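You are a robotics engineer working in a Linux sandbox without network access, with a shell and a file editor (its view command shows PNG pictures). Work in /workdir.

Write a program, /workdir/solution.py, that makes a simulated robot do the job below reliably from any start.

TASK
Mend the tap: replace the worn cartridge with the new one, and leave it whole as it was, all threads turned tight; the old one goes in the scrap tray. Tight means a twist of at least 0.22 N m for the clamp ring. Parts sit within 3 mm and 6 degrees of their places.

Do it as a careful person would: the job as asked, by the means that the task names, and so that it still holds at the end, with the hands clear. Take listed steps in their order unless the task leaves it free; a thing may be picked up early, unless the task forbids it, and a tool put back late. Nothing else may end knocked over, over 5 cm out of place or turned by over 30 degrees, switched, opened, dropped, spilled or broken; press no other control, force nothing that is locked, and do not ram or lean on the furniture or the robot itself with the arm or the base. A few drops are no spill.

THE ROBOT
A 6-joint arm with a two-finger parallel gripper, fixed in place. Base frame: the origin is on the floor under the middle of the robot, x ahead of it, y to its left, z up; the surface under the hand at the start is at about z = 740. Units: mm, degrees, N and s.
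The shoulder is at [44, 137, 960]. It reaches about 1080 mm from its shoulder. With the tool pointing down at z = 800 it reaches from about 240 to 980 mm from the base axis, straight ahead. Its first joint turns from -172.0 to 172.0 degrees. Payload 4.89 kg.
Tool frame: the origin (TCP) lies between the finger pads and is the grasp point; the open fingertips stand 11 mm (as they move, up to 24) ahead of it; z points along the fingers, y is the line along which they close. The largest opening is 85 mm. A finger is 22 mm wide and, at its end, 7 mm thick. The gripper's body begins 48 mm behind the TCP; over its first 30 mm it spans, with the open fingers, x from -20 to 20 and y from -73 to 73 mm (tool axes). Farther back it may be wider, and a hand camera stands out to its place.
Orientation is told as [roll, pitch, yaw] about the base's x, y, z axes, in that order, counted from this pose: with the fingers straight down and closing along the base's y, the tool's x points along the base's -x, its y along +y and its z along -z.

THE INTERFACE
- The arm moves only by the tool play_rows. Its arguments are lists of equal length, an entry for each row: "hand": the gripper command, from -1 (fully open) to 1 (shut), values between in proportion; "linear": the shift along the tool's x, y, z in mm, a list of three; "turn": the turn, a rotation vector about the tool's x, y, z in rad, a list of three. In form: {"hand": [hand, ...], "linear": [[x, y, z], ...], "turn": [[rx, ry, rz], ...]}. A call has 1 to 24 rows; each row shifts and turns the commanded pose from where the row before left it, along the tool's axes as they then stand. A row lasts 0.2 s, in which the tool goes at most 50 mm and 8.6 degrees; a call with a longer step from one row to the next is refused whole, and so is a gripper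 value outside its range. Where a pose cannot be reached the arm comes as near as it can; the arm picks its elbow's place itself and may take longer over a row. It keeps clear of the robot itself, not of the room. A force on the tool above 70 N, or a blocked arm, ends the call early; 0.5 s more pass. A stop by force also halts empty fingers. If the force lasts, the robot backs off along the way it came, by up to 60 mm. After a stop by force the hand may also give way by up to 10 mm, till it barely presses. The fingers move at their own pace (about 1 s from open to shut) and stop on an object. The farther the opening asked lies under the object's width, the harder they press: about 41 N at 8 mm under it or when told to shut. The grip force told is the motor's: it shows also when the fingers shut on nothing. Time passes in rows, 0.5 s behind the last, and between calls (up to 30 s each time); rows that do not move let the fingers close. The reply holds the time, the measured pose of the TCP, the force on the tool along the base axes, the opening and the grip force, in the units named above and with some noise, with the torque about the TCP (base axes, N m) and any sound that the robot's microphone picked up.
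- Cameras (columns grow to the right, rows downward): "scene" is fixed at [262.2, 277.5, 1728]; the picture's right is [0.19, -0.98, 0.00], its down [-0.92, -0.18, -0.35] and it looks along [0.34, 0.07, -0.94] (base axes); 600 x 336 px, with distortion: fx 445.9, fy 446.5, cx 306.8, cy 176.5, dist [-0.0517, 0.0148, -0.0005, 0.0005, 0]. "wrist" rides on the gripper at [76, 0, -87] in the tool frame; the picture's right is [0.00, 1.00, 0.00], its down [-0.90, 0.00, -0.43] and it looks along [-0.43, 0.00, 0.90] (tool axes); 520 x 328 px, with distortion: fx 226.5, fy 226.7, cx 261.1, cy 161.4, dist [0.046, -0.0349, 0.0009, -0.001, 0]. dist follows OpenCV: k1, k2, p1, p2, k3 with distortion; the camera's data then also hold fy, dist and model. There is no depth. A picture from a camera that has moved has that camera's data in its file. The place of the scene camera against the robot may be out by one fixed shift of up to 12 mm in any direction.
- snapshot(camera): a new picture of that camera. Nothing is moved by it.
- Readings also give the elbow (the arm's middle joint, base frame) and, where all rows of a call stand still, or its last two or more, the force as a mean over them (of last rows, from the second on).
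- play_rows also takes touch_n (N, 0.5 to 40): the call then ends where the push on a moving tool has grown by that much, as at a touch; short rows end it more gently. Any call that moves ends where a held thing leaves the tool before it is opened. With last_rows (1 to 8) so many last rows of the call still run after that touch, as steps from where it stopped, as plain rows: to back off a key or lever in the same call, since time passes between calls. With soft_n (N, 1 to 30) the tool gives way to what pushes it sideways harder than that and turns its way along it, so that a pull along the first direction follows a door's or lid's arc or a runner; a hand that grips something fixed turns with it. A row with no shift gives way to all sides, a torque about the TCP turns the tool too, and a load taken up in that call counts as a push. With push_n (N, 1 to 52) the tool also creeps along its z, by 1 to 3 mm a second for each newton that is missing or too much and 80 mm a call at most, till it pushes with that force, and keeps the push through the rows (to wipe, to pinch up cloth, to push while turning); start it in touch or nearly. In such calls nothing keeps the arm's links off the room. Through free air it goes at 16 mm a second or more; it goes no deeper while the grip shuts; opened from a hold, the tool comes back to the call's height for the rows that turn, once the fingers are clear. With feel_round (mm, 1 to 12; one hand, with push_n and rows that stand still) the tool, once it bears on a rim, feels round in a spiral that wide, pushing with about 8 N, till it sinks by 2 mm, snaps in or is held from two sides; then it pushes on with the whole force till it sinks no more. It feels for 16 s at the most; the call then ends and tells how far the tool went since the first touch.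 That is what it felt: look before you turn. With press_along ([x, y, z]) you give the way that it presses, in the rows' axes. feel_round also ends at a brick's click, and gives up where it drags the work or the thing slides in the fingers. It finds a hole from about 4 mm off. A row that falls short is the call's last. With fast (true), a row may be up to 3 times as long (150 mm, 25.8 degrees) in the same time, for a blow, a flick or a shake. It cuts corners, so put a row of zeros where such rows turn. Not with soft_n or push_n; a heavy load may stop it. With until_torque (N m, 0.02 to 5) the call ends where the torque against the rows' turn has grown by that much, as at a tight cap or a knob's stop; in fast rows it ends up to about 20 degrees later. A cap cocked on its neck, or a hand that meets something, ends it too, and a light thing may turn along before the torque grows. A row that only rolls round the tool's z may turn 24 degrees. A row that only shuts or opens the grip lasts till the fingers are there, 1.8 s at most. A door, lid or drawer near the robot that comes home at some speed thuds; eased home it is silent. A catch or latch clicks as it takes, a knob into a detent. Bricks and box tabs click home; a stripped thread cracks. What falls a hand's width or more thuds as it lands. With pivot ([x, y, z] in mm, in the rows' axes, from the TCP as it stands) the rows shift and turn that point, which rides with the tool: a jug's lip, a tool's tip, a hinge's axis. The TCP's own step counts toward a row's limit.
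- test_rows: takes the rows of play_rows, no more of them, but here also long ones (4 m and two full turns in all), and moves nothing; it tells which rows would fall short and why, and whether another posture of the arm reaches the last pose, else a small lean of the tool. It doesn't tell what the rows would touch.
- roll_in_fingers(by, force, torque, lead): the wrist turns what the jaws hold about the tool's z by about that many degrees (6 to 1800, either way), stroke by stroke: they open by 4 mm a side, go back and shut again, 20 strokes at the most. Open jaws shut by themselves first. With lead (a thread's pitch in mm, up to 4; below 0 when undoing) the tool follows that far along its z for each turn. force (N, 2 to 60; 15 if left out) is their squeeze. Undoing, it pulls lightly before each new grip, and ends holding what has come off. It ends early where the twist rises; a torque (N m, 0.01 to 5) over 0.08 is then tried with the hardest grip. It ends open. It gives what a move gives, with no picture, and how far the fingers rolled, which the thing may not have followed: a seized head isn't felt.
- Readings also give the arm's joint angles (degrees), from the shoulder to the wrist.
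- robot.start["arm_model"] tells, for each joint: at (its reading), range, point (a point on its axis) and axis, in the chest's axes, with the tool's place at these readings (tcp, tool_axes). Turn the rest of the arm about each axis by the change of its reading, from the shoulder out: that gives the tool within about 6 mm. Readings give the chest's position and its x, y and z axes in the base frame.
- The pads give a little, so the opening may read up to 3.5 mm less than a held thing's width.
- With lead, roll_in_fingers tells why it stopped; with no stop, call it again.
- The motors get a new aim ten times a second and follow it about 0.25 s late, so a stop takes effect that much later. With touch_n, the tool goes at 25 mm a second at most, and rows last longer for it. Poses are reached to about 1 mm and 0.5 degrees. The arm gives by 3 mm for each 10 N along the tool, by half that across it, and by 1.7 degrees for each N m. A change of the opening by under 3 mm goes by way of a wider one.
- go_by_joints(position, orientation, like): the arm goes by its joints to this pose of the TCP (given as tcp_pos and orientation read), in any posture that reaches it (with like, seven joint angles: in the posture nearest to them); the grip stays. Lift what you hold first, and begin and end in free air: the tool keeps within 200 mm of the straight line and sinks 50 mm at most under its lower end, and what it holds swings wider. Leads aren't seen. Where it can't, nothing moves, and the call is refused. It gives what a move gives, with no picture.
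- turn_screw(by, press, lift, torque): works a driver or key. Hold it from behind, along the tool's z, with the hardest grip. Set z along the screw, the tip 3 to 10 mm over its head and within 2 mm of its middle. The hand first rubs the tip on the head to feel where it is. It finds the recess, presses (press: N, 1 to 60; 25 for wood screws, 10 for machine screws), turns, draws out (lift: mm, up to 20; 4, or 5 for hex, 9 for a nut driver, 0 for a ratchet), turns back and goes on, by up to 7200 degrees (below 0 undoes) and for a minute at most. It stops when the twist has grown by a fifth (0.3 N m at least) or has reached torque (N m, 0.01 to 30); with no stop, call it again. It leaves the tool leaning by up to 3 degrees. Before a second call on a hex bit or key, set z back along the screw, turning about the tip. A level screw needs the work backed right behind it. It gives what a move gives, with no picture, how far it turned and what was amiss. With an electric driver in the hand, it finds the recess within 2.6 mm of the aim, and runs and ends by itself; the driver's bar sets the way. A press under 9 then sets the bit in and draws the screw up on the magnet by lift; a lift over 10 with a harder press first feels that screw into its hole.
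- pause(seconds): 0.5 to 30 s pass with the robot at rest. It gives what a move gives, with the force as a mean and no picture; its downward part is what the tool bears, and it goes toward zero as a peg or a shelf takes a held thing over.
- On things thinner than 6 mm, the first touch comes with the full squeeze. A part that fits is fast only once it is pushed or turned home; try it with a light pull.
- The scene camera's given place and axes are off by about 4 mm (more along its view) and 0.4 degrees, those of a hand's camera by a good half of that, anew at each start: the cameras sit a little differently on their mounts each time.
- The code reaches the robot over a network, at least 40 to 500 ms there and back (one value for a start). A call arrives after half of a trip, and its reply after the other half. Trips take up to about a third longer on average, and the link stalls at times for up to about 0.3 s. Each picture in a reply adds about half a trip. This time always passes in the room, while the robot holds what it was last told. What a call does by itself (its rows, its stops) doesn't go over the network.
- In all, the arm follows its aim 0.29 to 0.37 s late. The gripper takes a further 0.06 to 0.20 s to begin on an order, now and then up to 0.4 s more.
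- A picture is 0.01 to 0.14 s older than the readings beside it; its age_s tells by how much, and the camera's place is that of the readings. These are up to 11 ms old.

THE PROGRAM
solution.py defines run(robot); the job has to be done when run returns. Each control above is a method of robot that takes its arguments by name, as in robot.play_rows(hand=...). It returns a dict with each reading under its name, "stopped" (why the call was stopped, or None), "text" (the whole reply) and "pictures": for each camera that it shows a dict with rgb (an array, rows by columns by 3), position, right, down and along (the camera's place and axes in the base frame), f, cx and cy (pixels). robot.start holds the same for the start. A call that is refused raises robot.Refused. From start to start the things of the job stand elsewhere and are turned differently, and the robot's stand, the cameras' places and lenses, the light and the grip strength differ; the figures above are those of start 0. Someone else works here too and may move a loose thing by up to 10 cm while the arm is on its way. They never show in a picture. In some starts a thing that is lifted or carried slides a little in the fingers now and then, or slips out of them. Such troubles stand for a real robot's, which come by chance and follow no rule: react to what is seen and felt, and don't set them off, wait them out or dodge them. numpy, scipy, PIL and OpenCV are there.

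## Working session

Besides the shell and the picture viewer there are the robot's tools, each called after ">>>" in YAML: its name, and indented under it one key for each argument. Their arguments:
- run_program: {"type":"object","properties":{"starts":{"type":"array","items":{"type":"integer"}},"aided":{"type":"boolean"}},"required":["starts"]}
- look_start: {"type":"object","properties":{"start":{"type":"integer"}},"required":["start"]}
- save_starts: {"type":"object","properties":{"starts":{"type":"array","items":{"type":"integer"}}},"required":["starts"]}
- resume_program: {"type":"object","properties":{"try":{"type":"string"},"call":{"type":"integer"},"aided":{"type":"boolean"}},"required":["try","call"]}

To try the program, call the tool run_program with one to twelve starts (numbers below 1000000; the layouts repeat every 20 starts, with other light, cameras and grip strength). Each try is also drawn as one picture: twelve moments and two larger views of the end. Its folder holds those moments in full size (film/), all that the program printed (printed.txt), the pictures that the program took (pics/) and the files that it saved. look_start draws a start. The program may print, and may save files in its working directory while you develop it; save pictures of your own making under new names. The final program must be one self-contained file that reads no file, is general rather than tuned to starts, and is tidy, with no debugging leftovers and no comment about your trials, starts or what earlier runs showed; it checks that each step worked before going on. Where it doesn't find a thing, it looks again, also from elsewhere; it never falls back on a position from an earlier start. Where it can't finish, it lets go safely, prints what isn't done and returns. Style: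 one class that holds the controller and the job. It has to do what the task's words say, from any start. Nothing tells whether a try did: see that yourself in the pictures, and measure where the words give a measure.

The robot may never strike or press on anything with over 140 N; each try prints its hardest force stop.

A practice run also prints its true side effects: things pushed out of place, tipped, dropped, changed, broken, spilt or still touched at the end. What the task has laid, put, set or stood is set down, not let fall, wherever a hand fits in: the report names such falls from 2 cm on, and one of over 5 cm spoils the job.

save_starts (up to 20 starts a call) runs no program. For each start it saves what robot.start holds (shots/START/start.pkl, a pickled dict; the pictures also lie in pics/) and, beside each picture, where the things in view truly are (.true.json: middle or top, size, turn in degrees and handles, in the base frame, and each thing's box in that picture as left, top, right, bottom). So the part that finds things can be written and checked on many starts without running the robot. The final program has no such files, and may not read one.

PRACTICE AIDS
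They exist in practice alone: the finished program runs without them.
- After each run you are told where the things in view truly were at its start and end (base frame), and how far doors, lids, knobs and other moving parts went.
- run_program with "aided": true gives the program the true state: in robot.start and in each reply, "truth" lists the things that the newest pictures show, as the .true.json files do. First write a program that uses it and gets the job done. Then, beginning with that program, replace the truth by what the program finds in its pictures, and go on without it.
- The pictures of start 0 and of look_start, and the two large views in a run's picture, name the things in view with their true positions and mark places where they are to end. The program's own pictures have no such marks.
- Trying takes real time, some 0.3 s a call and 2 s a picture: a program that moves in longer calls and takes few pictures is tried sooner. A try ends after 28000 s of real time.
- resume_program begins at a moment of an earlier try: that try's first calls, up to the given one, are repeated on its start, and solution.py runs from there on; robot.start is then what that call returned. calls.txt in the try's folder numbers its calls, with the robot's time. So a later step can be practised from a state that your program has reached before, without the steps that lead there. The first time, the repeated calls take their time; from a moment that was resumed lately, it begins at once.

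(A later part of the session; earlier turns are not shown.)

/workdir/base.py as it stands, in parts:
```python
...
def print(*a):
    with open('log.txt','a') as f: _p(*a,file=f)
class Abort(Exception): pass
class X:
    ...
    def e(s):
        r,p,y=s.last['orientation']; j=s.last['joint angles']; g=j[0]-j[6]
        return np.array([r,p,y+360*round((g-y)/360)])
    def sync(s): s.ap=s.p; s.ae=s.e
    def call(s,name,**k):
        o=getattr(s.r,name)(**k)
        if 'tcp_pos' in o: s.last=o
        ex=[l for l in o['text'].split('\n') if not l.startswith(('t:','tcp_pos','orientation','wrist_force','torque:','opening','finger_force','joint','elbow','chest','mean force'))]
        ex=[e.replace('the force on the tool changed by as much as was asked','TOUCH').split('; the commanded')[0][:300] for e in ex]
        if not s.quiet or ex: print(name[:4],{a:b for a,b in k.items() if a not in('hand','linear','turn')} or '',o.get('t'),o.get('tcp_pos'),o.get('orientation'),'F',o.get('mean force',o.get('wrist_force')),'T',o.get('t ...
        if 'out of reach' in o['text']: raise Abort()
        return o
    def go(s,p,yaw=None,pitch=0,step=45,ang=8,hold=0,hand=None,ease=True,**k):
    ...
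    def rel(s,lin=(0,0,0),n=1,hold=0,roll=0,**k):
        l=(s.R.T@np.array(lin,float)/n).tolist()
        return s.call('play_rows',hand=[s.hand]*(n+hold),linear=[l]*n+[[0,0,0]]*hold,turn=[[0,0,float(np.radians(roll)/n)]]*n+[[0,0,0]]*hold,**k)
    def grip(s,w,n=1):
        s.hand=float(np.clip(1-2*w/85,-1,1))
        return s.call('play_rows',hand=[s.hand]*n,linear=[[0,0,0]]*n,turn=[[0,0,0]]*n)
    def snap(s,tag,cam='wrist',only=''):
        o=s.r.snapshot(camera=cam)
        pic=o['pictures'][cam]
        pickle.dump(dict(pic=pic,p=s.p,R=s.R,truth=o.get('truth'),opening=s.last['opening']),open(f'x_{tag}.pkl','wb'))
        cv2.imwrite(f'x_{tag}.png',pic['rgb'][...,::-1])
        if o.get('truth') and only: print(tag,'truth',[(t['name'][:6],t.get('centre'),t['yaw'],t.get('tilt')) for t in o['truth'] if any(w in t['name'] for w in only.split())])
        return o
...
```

View /workdir/v/a.png

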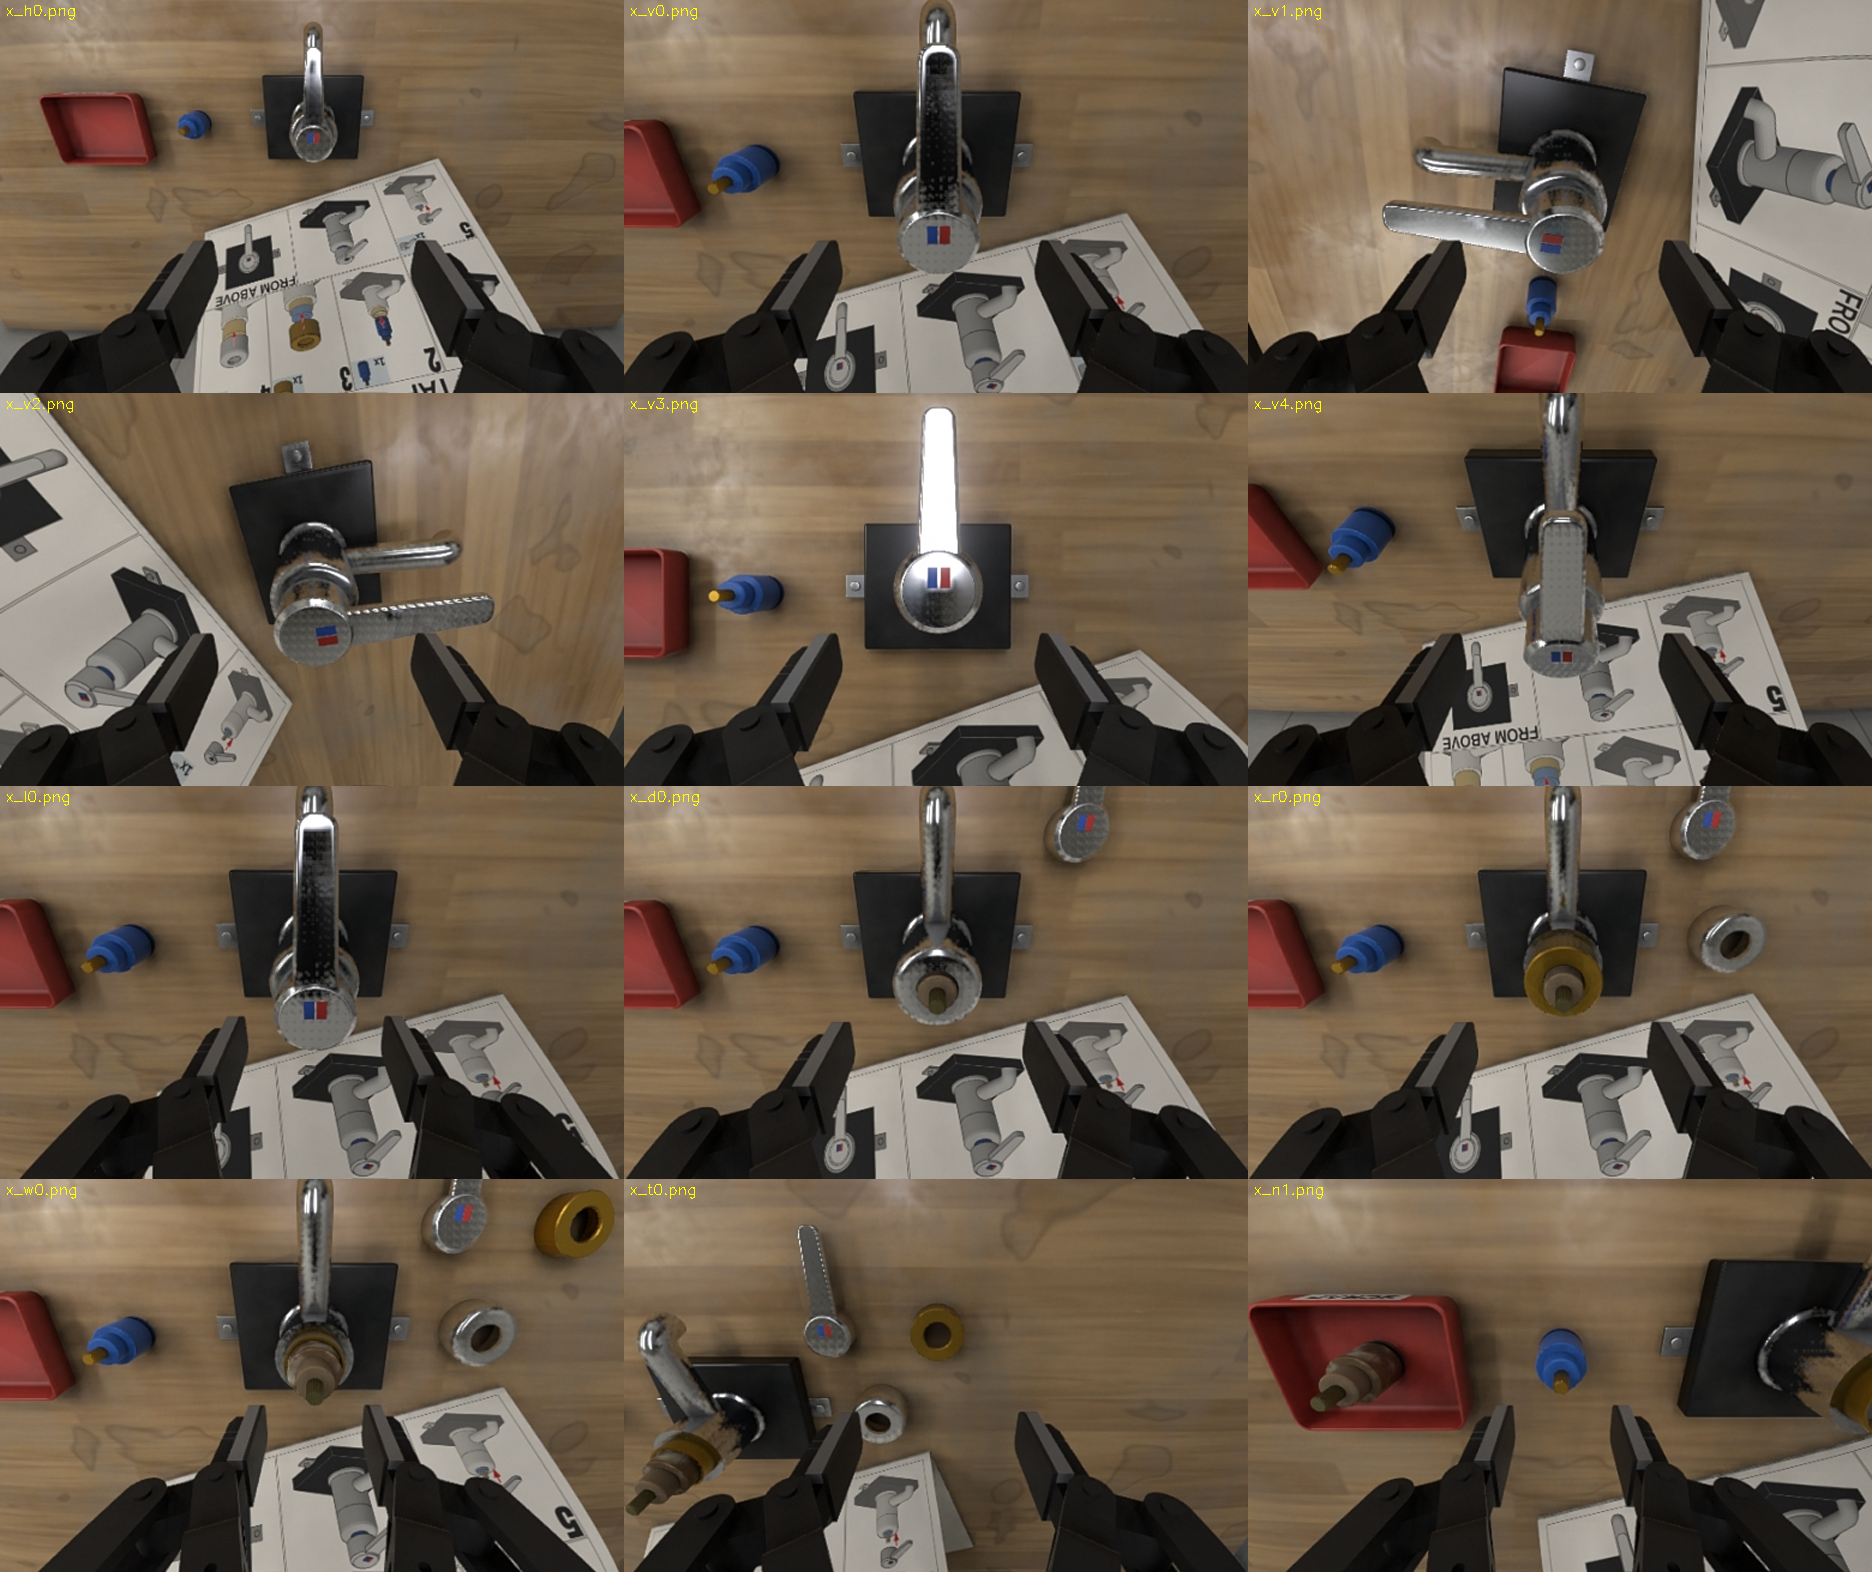

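View /workdir/v/b.png

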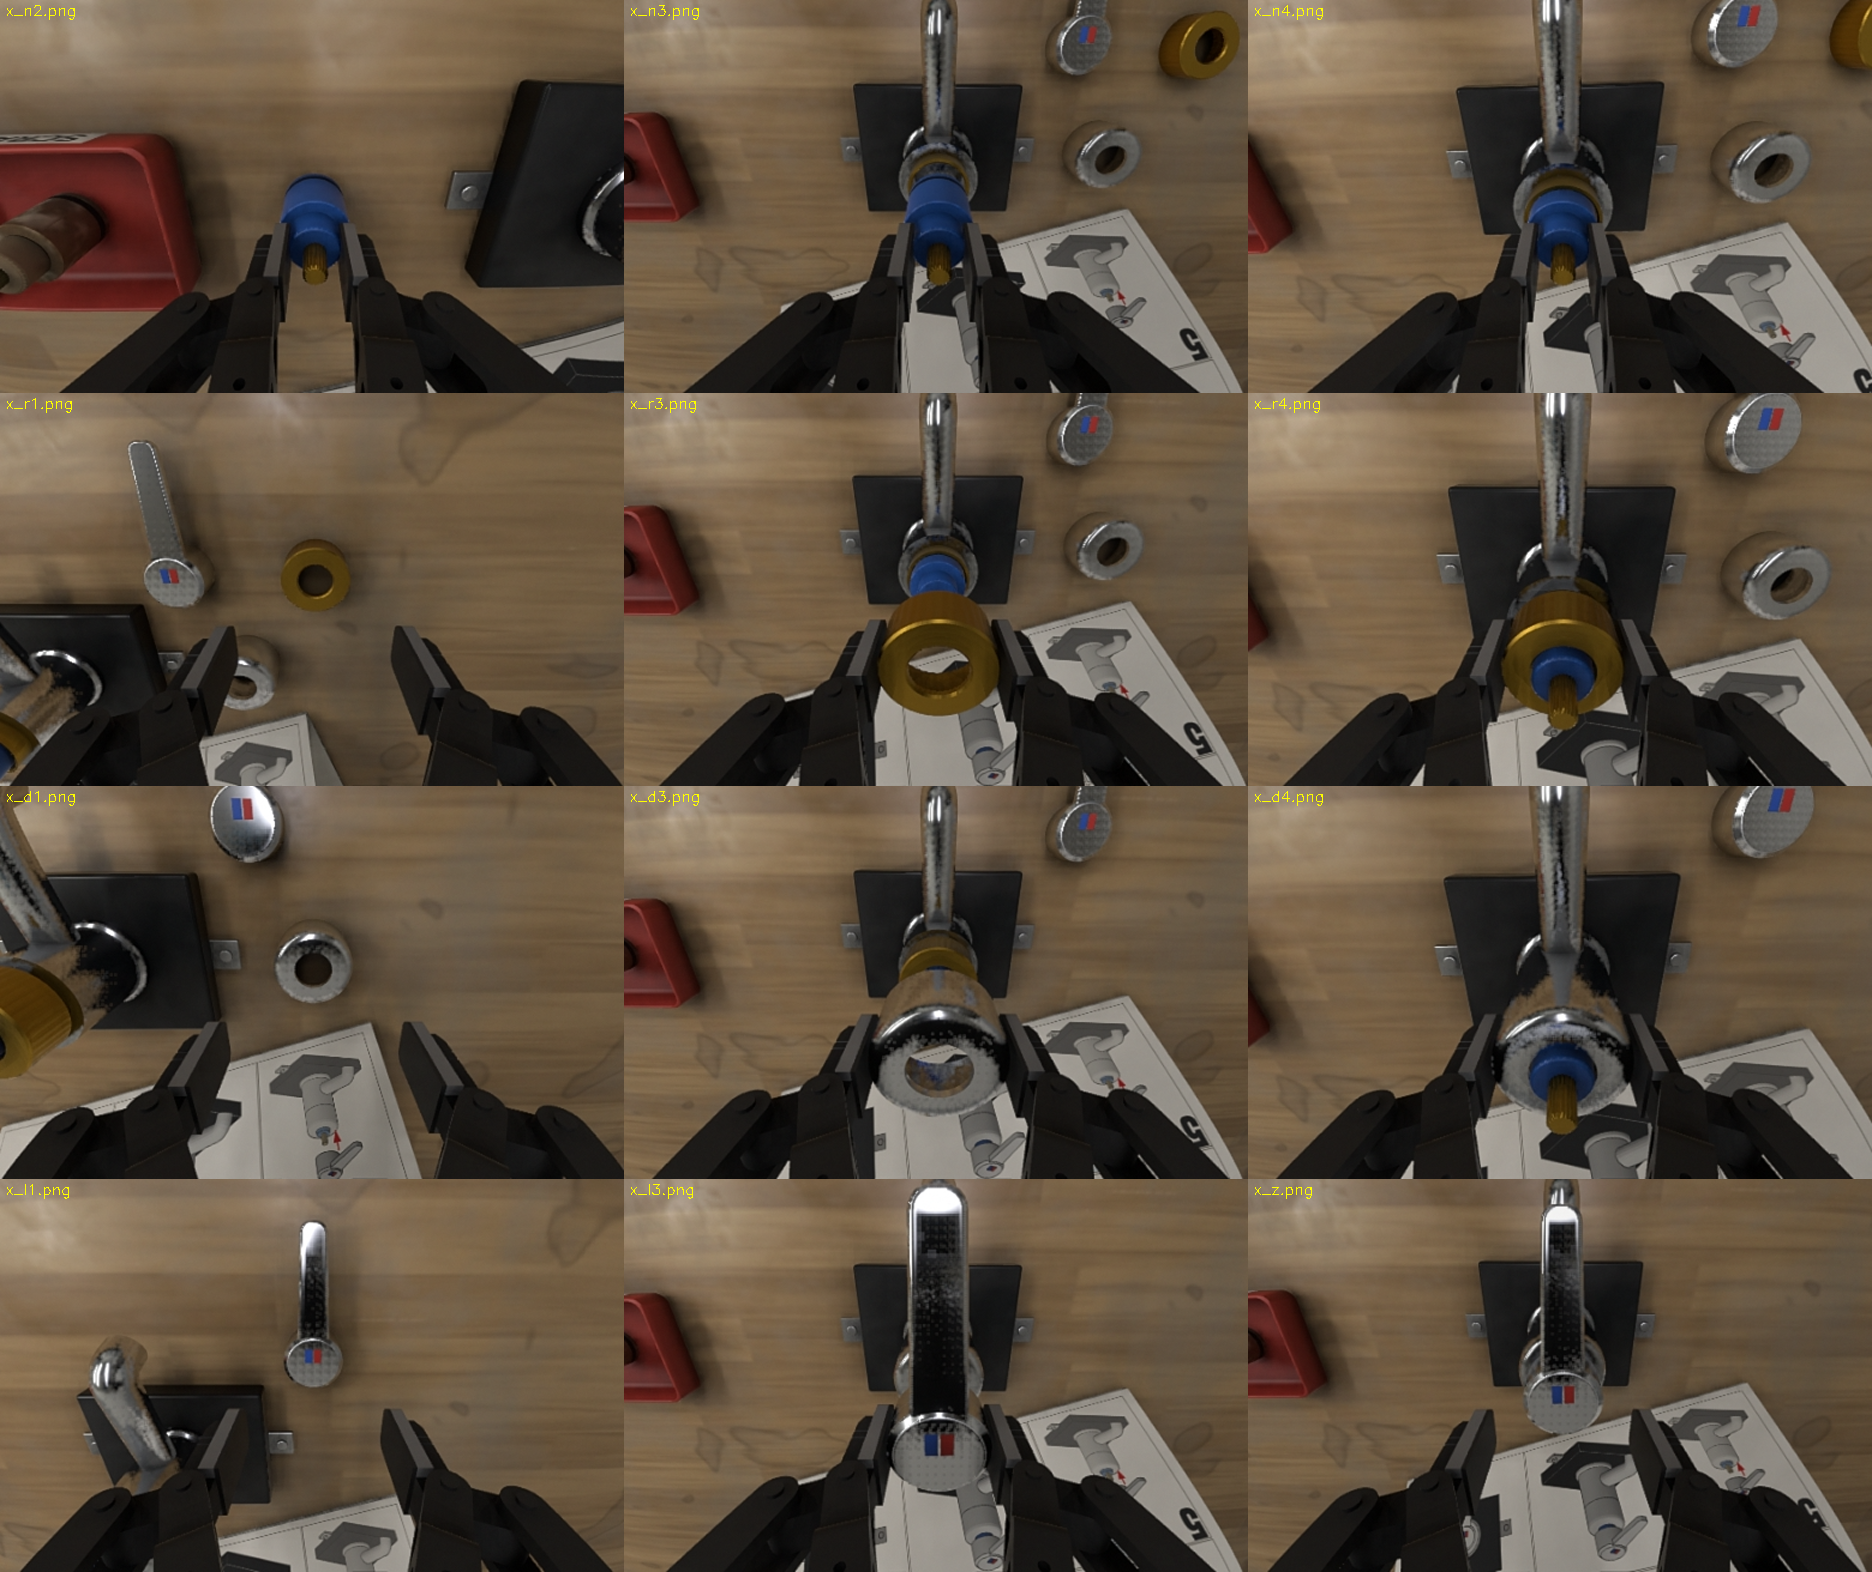

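```bash
cd /workdir && cat > e11.py <<'EOF'
def main(x):
    x.quiet=True
    T={t['name']:t for t in x.r.start['truth']}
    tap=np.array(T['dome cover']['centre'][:2]); yaw=T['dome cover']['yaw']+90
    c=np.array(T['new cartridge']['centre'][:2]); tray=np.array(T['mixer scrap']['top'][:2])
    a=np.radians(yaw); M=np.array([[np.cos(a),-np.sin(a)],[np.sin(a),np.cos(a)]])
    spots=[tap+M@v for v in ([-90,110],[0,150],[-90,210],[-180,130],[0,-150],[-100,-150])]
    def truth(name,tag):
        o=x.snap(tag); t=[t for t in o['truth'] if name in t['name']]
        return t[0] if t else None
    def carry(name,pts,tag):
        for p,st in pts:
            o=x.go(np.array(p,float),yaw,step=st)
            if o['opening']<3 or o['stopped']:
                print('LOST',name,'going to',p,'at',x.p); x.call('pause',seconds=3); x.grip(85); x.go(np.array([*x.p[:2],1080]),yaw); x.snap(tag+'l',only='lever dome cartridge ring'); x.snap(tag+'s','scene',only='lever dome cartridge ring'); raise Abort()
    def off(name,z,dst,zd,w,tag,grip=True):
        if grip: x.go([*tap,915],yaw,hand=1-w/42.5); x.go([*tap,z],yaw); x.grip(0)
        carry(name,(([*tap,915],15),([*dst,915],45),([*dst,zd+12],45)),tag)
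        x.go([*dst,zd-8],yaw,step=3,touch_n=4); x.grip(w); x.go([*dst,915],yaw)
    x.go([*x.p[:2],1080],0); x.go([*tap,1080],yaw)
    off('lever',884,spots[0],763,62,'l'); off('dome',847,spots[1],767,76,'d')
    x.go([*tap,915],yaw); j1=x.last['joint angles'][0]
    def turn(deg,per,dz=0,**k):
        n=int(np.ceil(abs(deg)/per)); 
        o=x.call('play_rows',hand=[x.hand]*n,linear=[[0,0,-dz/n]]*n,turn=[[0,0,float(-np.radians(deg)/n)]]*n,**k)
        return o
    def st(tag): 
        o=x.last; print(tag,o['t'],(x.p-[*tap,0]).round(1),x.e.round(1),'F',o.get('mean force',o['wrist_force']),'T',o['torque'],o['opening'],o['finger_force'],o['stopped'])
    x.go([*tap,915],j1-150); z=847
    for i in range(7):
        x.go([*tap,z],j1-150); st('open'); x.grip(0); st('grip')
        if i==0:
            for k in range(4): turn(5,2.5); st('  brk')
            turn(280,20,280/240); 
        else: turn(300,20,300/240)
        st('turned'); z+=1.25
        x.rel([0,0,3],hold=3); st('pull'); t=truth('ring',f'u{i}'); print(t)
        f=x.last['wrist_force'][2]
        if f>-3.5:
            x.rel([0,0,3],hold=3); st('pull2')
            if x.last['wrist_force'][2]>-3.5: break
            x.rel([0,0,-3])
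        x.rel([0,0,-3]); x.grip(60); turn(-300,24); x.sync()
    else: raise Abort()
    x.rel([0,0,8],n=2,hold=2); st('up'); print(truth('ring','u9'))
    # back on
    x.rel([0,0,-20],n=10,touch_n=5); st('down'); x.rel(hold=5,push_n=6); st('pushed'); print(truth('ring','u10'))
    tot=0
    for i in range(6):
        done=False; a=0
        while a<299:
            fast=tot<880
            d=min(300-a,150 if fast else 30)
            y0=x.e[2]
            o=turn(-d,15 if fast else 3,-d/240,until_torque=.25); a+=d; tot+=y0-x.e[2]; st(f'  on {tot:.0f}')
            if o['stopped']: done=True; break
        if done: break
        x.grip(60); turn(300,24); x.sync(); x.go([*tap,x.p[2]],j1+150); st('open'); x.grip(0); st('grip')
    print(truth('ring','u11'))
    for k in range(5): x.rel(hold=2); st('  hold'); turn(-2,1); st('  more')
    x.grip(60); st('open'); print(truth('ring','u12'))
EOF
cat base.py e11.py > solution.py
```

```text
(no output)
```

>>> run_program:
  starts: [23,25,26,28,29,31]
  aided: true

```text
start 23: the program ran to its end; ended at 210 s after 99 calls; force stops 0; side effects: none; picture: runs/014_start23/film.png
truly, at the start (base frame, mm): new cartridge middle [564.0, 349.0, 773.0], turned 18.0 degrees; dome cover middle [630.0, 500.0, 837.0], turned -90.0 degrees; tap lever middle [596.0, 500.0, 874.0], turned -90.0 degrees; mixer scrap top [725.0, 261.0, 744.0], turned -16.0 degrees; scrap tray middle [725.0, 261.0, 755.0], turned -16.0 degrees
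truly, at the end (base frame, mm): new cartridge middle [564.0, 349.0, 773.0], turned 18.0 degrees; clamp ring middle [630.0, 500.0, 836.0], turned 14.0 degrees; dome cover middle [632.0, 651.0, 756.0], turned -90.0 degrees; tap lever middle [505.0, 609.0, 753.0], turned -90.0 degrees; worn cartridge middle [630.0, 500.0, 841.0], turned -91.0 degrees; scrap tray middle [725.0, 261.0, 755.0], turned -16.0 degrees; tap leaflet middle [941.0, 440.0, 873.0], turned -94.0 degrees

start 25: the program ran to its end; ended at 25 s after 12 calls; force stops 0; side effects: none; picture: runs/014_start25/film.png
truly, at the start (base frame, mm): new cartridge middle [115.0, 575.0, 773.0], turned 94.0 degrees; dome cover middle [198.0, 693.0, 837.0], turned -45.0 degrees; tap lever middle [174.0, 669.0, 874.0], turned -45.0 degrees; mixer scrap top [371.0, 716.0, 744.0], turned 150.0 degrees
truly, at the end (base frame, mm): new cartridge middle [115.0, 575.0, 773.0], turned 94.0 degrees; dome cover middle [198.0, 693.0, 837.0], turned -45.0 degrees; tap lever middle [245.0, 848.0, 753.0], turned -34.0 degrees; worn cartridge middle [198.0, 693.0, 841.0], turned -45.0 degrees; mixer scrap top [371.0, 716.0, 744.0], turned 150.0 degrees

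start 26: the program ran to its end; ended at 187 s after 99 calls; force stops 0; side effects: none; picture: runs/014_start26/film.png
truly, at the start (base frame, mm): new cartridge middle [739.0, 463.0, 773.0], turned -178.0 degrees; dome cover middle [580.0, 450.0, 837.0], turned -90.0 degrees; tap lever middle [546.0, 450.0, 874.0], turned -90.0 degrees; mixer scrap top [730.0, 256.0, 744.0], turned 52.0 degrees
truly, at the end (base frame, mm): new cartridge middle [739.0, 463.0, 773.0], turned -178.0 degrees; clamp ring middle [580.0, 450.0, 836.0], turned 14.0 degrees; dome cover middle [578.0, 600.0, 756.0], turned -90.0 degrees; tap lever middle [458.0, 560.0, 753.0], turned -90.0 degrees; worn cartridge middle [580.0, 450.0, 841.0], turned -90.0 degrees; scrap tray middle [730.0, 256.0, 755.0], turned 52.0 degrees; tap leaflet middle [929.0, 450.0, 873.0], turned -90.0 degrees

start 28: the program ran to its end; ended at 233 s after 101 calls; force stops 0; side effects: none; picture: runs/014_start28/film.png
truly, at the start (base frame, mm): new cartridge middle [556.0, 270.0, 773.0], turned -38.0 degrees; dome cover middle [580.0, 450.0, 837.0], turned -90.0 degrees; tap lever middle [546.0, 450.0, 874.0], turned -90.0 degrees; mixer scrap top [706.0, 312.0, 744.0], turned 177.0 degrees
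truly, at the end (base frame, mm): new cartridge middle [556.0, 270.0, 773.0], turned -38.0 degrees; clamp ring middle [580.0, 450.0, 836.0], turned 14.0 degrees; dome cover middle [581.0, 601.0, 756.0], turned -90.0 degrees; tap lever middle [455.0, 560.0, 753.0], turned -90.0 degrees; worn cartridge middle [580.0, 450.0, 841.0], turned -90.0 degrees; mixer scrap top [706.0, 312.0, 744.0], turned 177.0 degrees; scrap tray middle [706.0, 312.0, 755.0], turned 177.0 degrees; tap leaflet middle [914.0, 440.0, 873.0], turned -86.0 degrees

start 29: the program ran to its end; ended at 196 s after 99 calls; force stops 0; side effects: none; picture: runs/014_start29/film.png
truly, at the start (base frame, mm): new cartridge middle [541.0, 387.0, 773.0], turned 81.0 degrees; dome cover middle [630.0, 450.0, 837.0], turned -90.0 degrees; tap lever middle [596.0, 450.0, 874.0], turned -90.0 degrees; mixer scrap top [645.0, 140.0, 744.0], turned -90.0 degrees
truly, at the end (base frame, mm): new cartridge middle [541.0, 387.0, 773.0], turned 81.0 degrees; clamp ring middle [630.0, 450.0, 836.0], turned 14.0 degrees; dome cover middle [631.0, 600.0, 756.0], turned -90.0 degrees; tap lever middle [507.0, 560.0, 753.0], turned -90.0 degrees; worn cartridge middle [630.0, 450.0, 841.0], turned -90.0 degrees; mixer scrap top [645.0, 140.0, 744.0], turned -90.0 degrees; tap leaflet middle [873.0, 525.0, 873.0], turned -78.0 degrees; scrap tray middle [645.0, 140.0, 755.0], turned -90.0 degrees

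start 31: the program ran to its end; ended at 173 s after 99 calls; force stops 0; side effects: none; picture: runs/014_start31/film.png
truly, at the start (base frame, mm): new cartridge middle [653.0, 264.0, 773.0], turned 110.0 degrees; dome cover middle [580.0, 350.0, 837.0], turned -90.0 degrees; tap lever middle [546.0, 350.0, 874.0], turned -90.0 degrees; mixer scrap top [595.0, 40.0, 744.0], turned -90.0 degrees
truly, at the end (base frame, mm): new cartridge middle [653.0, 264.0, 773.0], turned 110.0 degrees; clamp ring middle [580.0, 350.0, 836.0], turned 9.0 degrees; dome cover middle [581.0, 500.0, 756.0], turned -90.0 degrees; tap lever middle [455.0, 460.0, 753.0], turned -90.0 degrees; worn cartridge middle [580.0, 350.0, 841.0], turned -91.0 degrees; mixer scrap top [595.0, 40.0, 744.0], turned -90.0 degrees; tap leaflet middle [855.0, 291.0, 873.0], turned -101.0 degrees; scrap tray middle [595.0, 40.0, 755.0], turned -90.0 degrees
```

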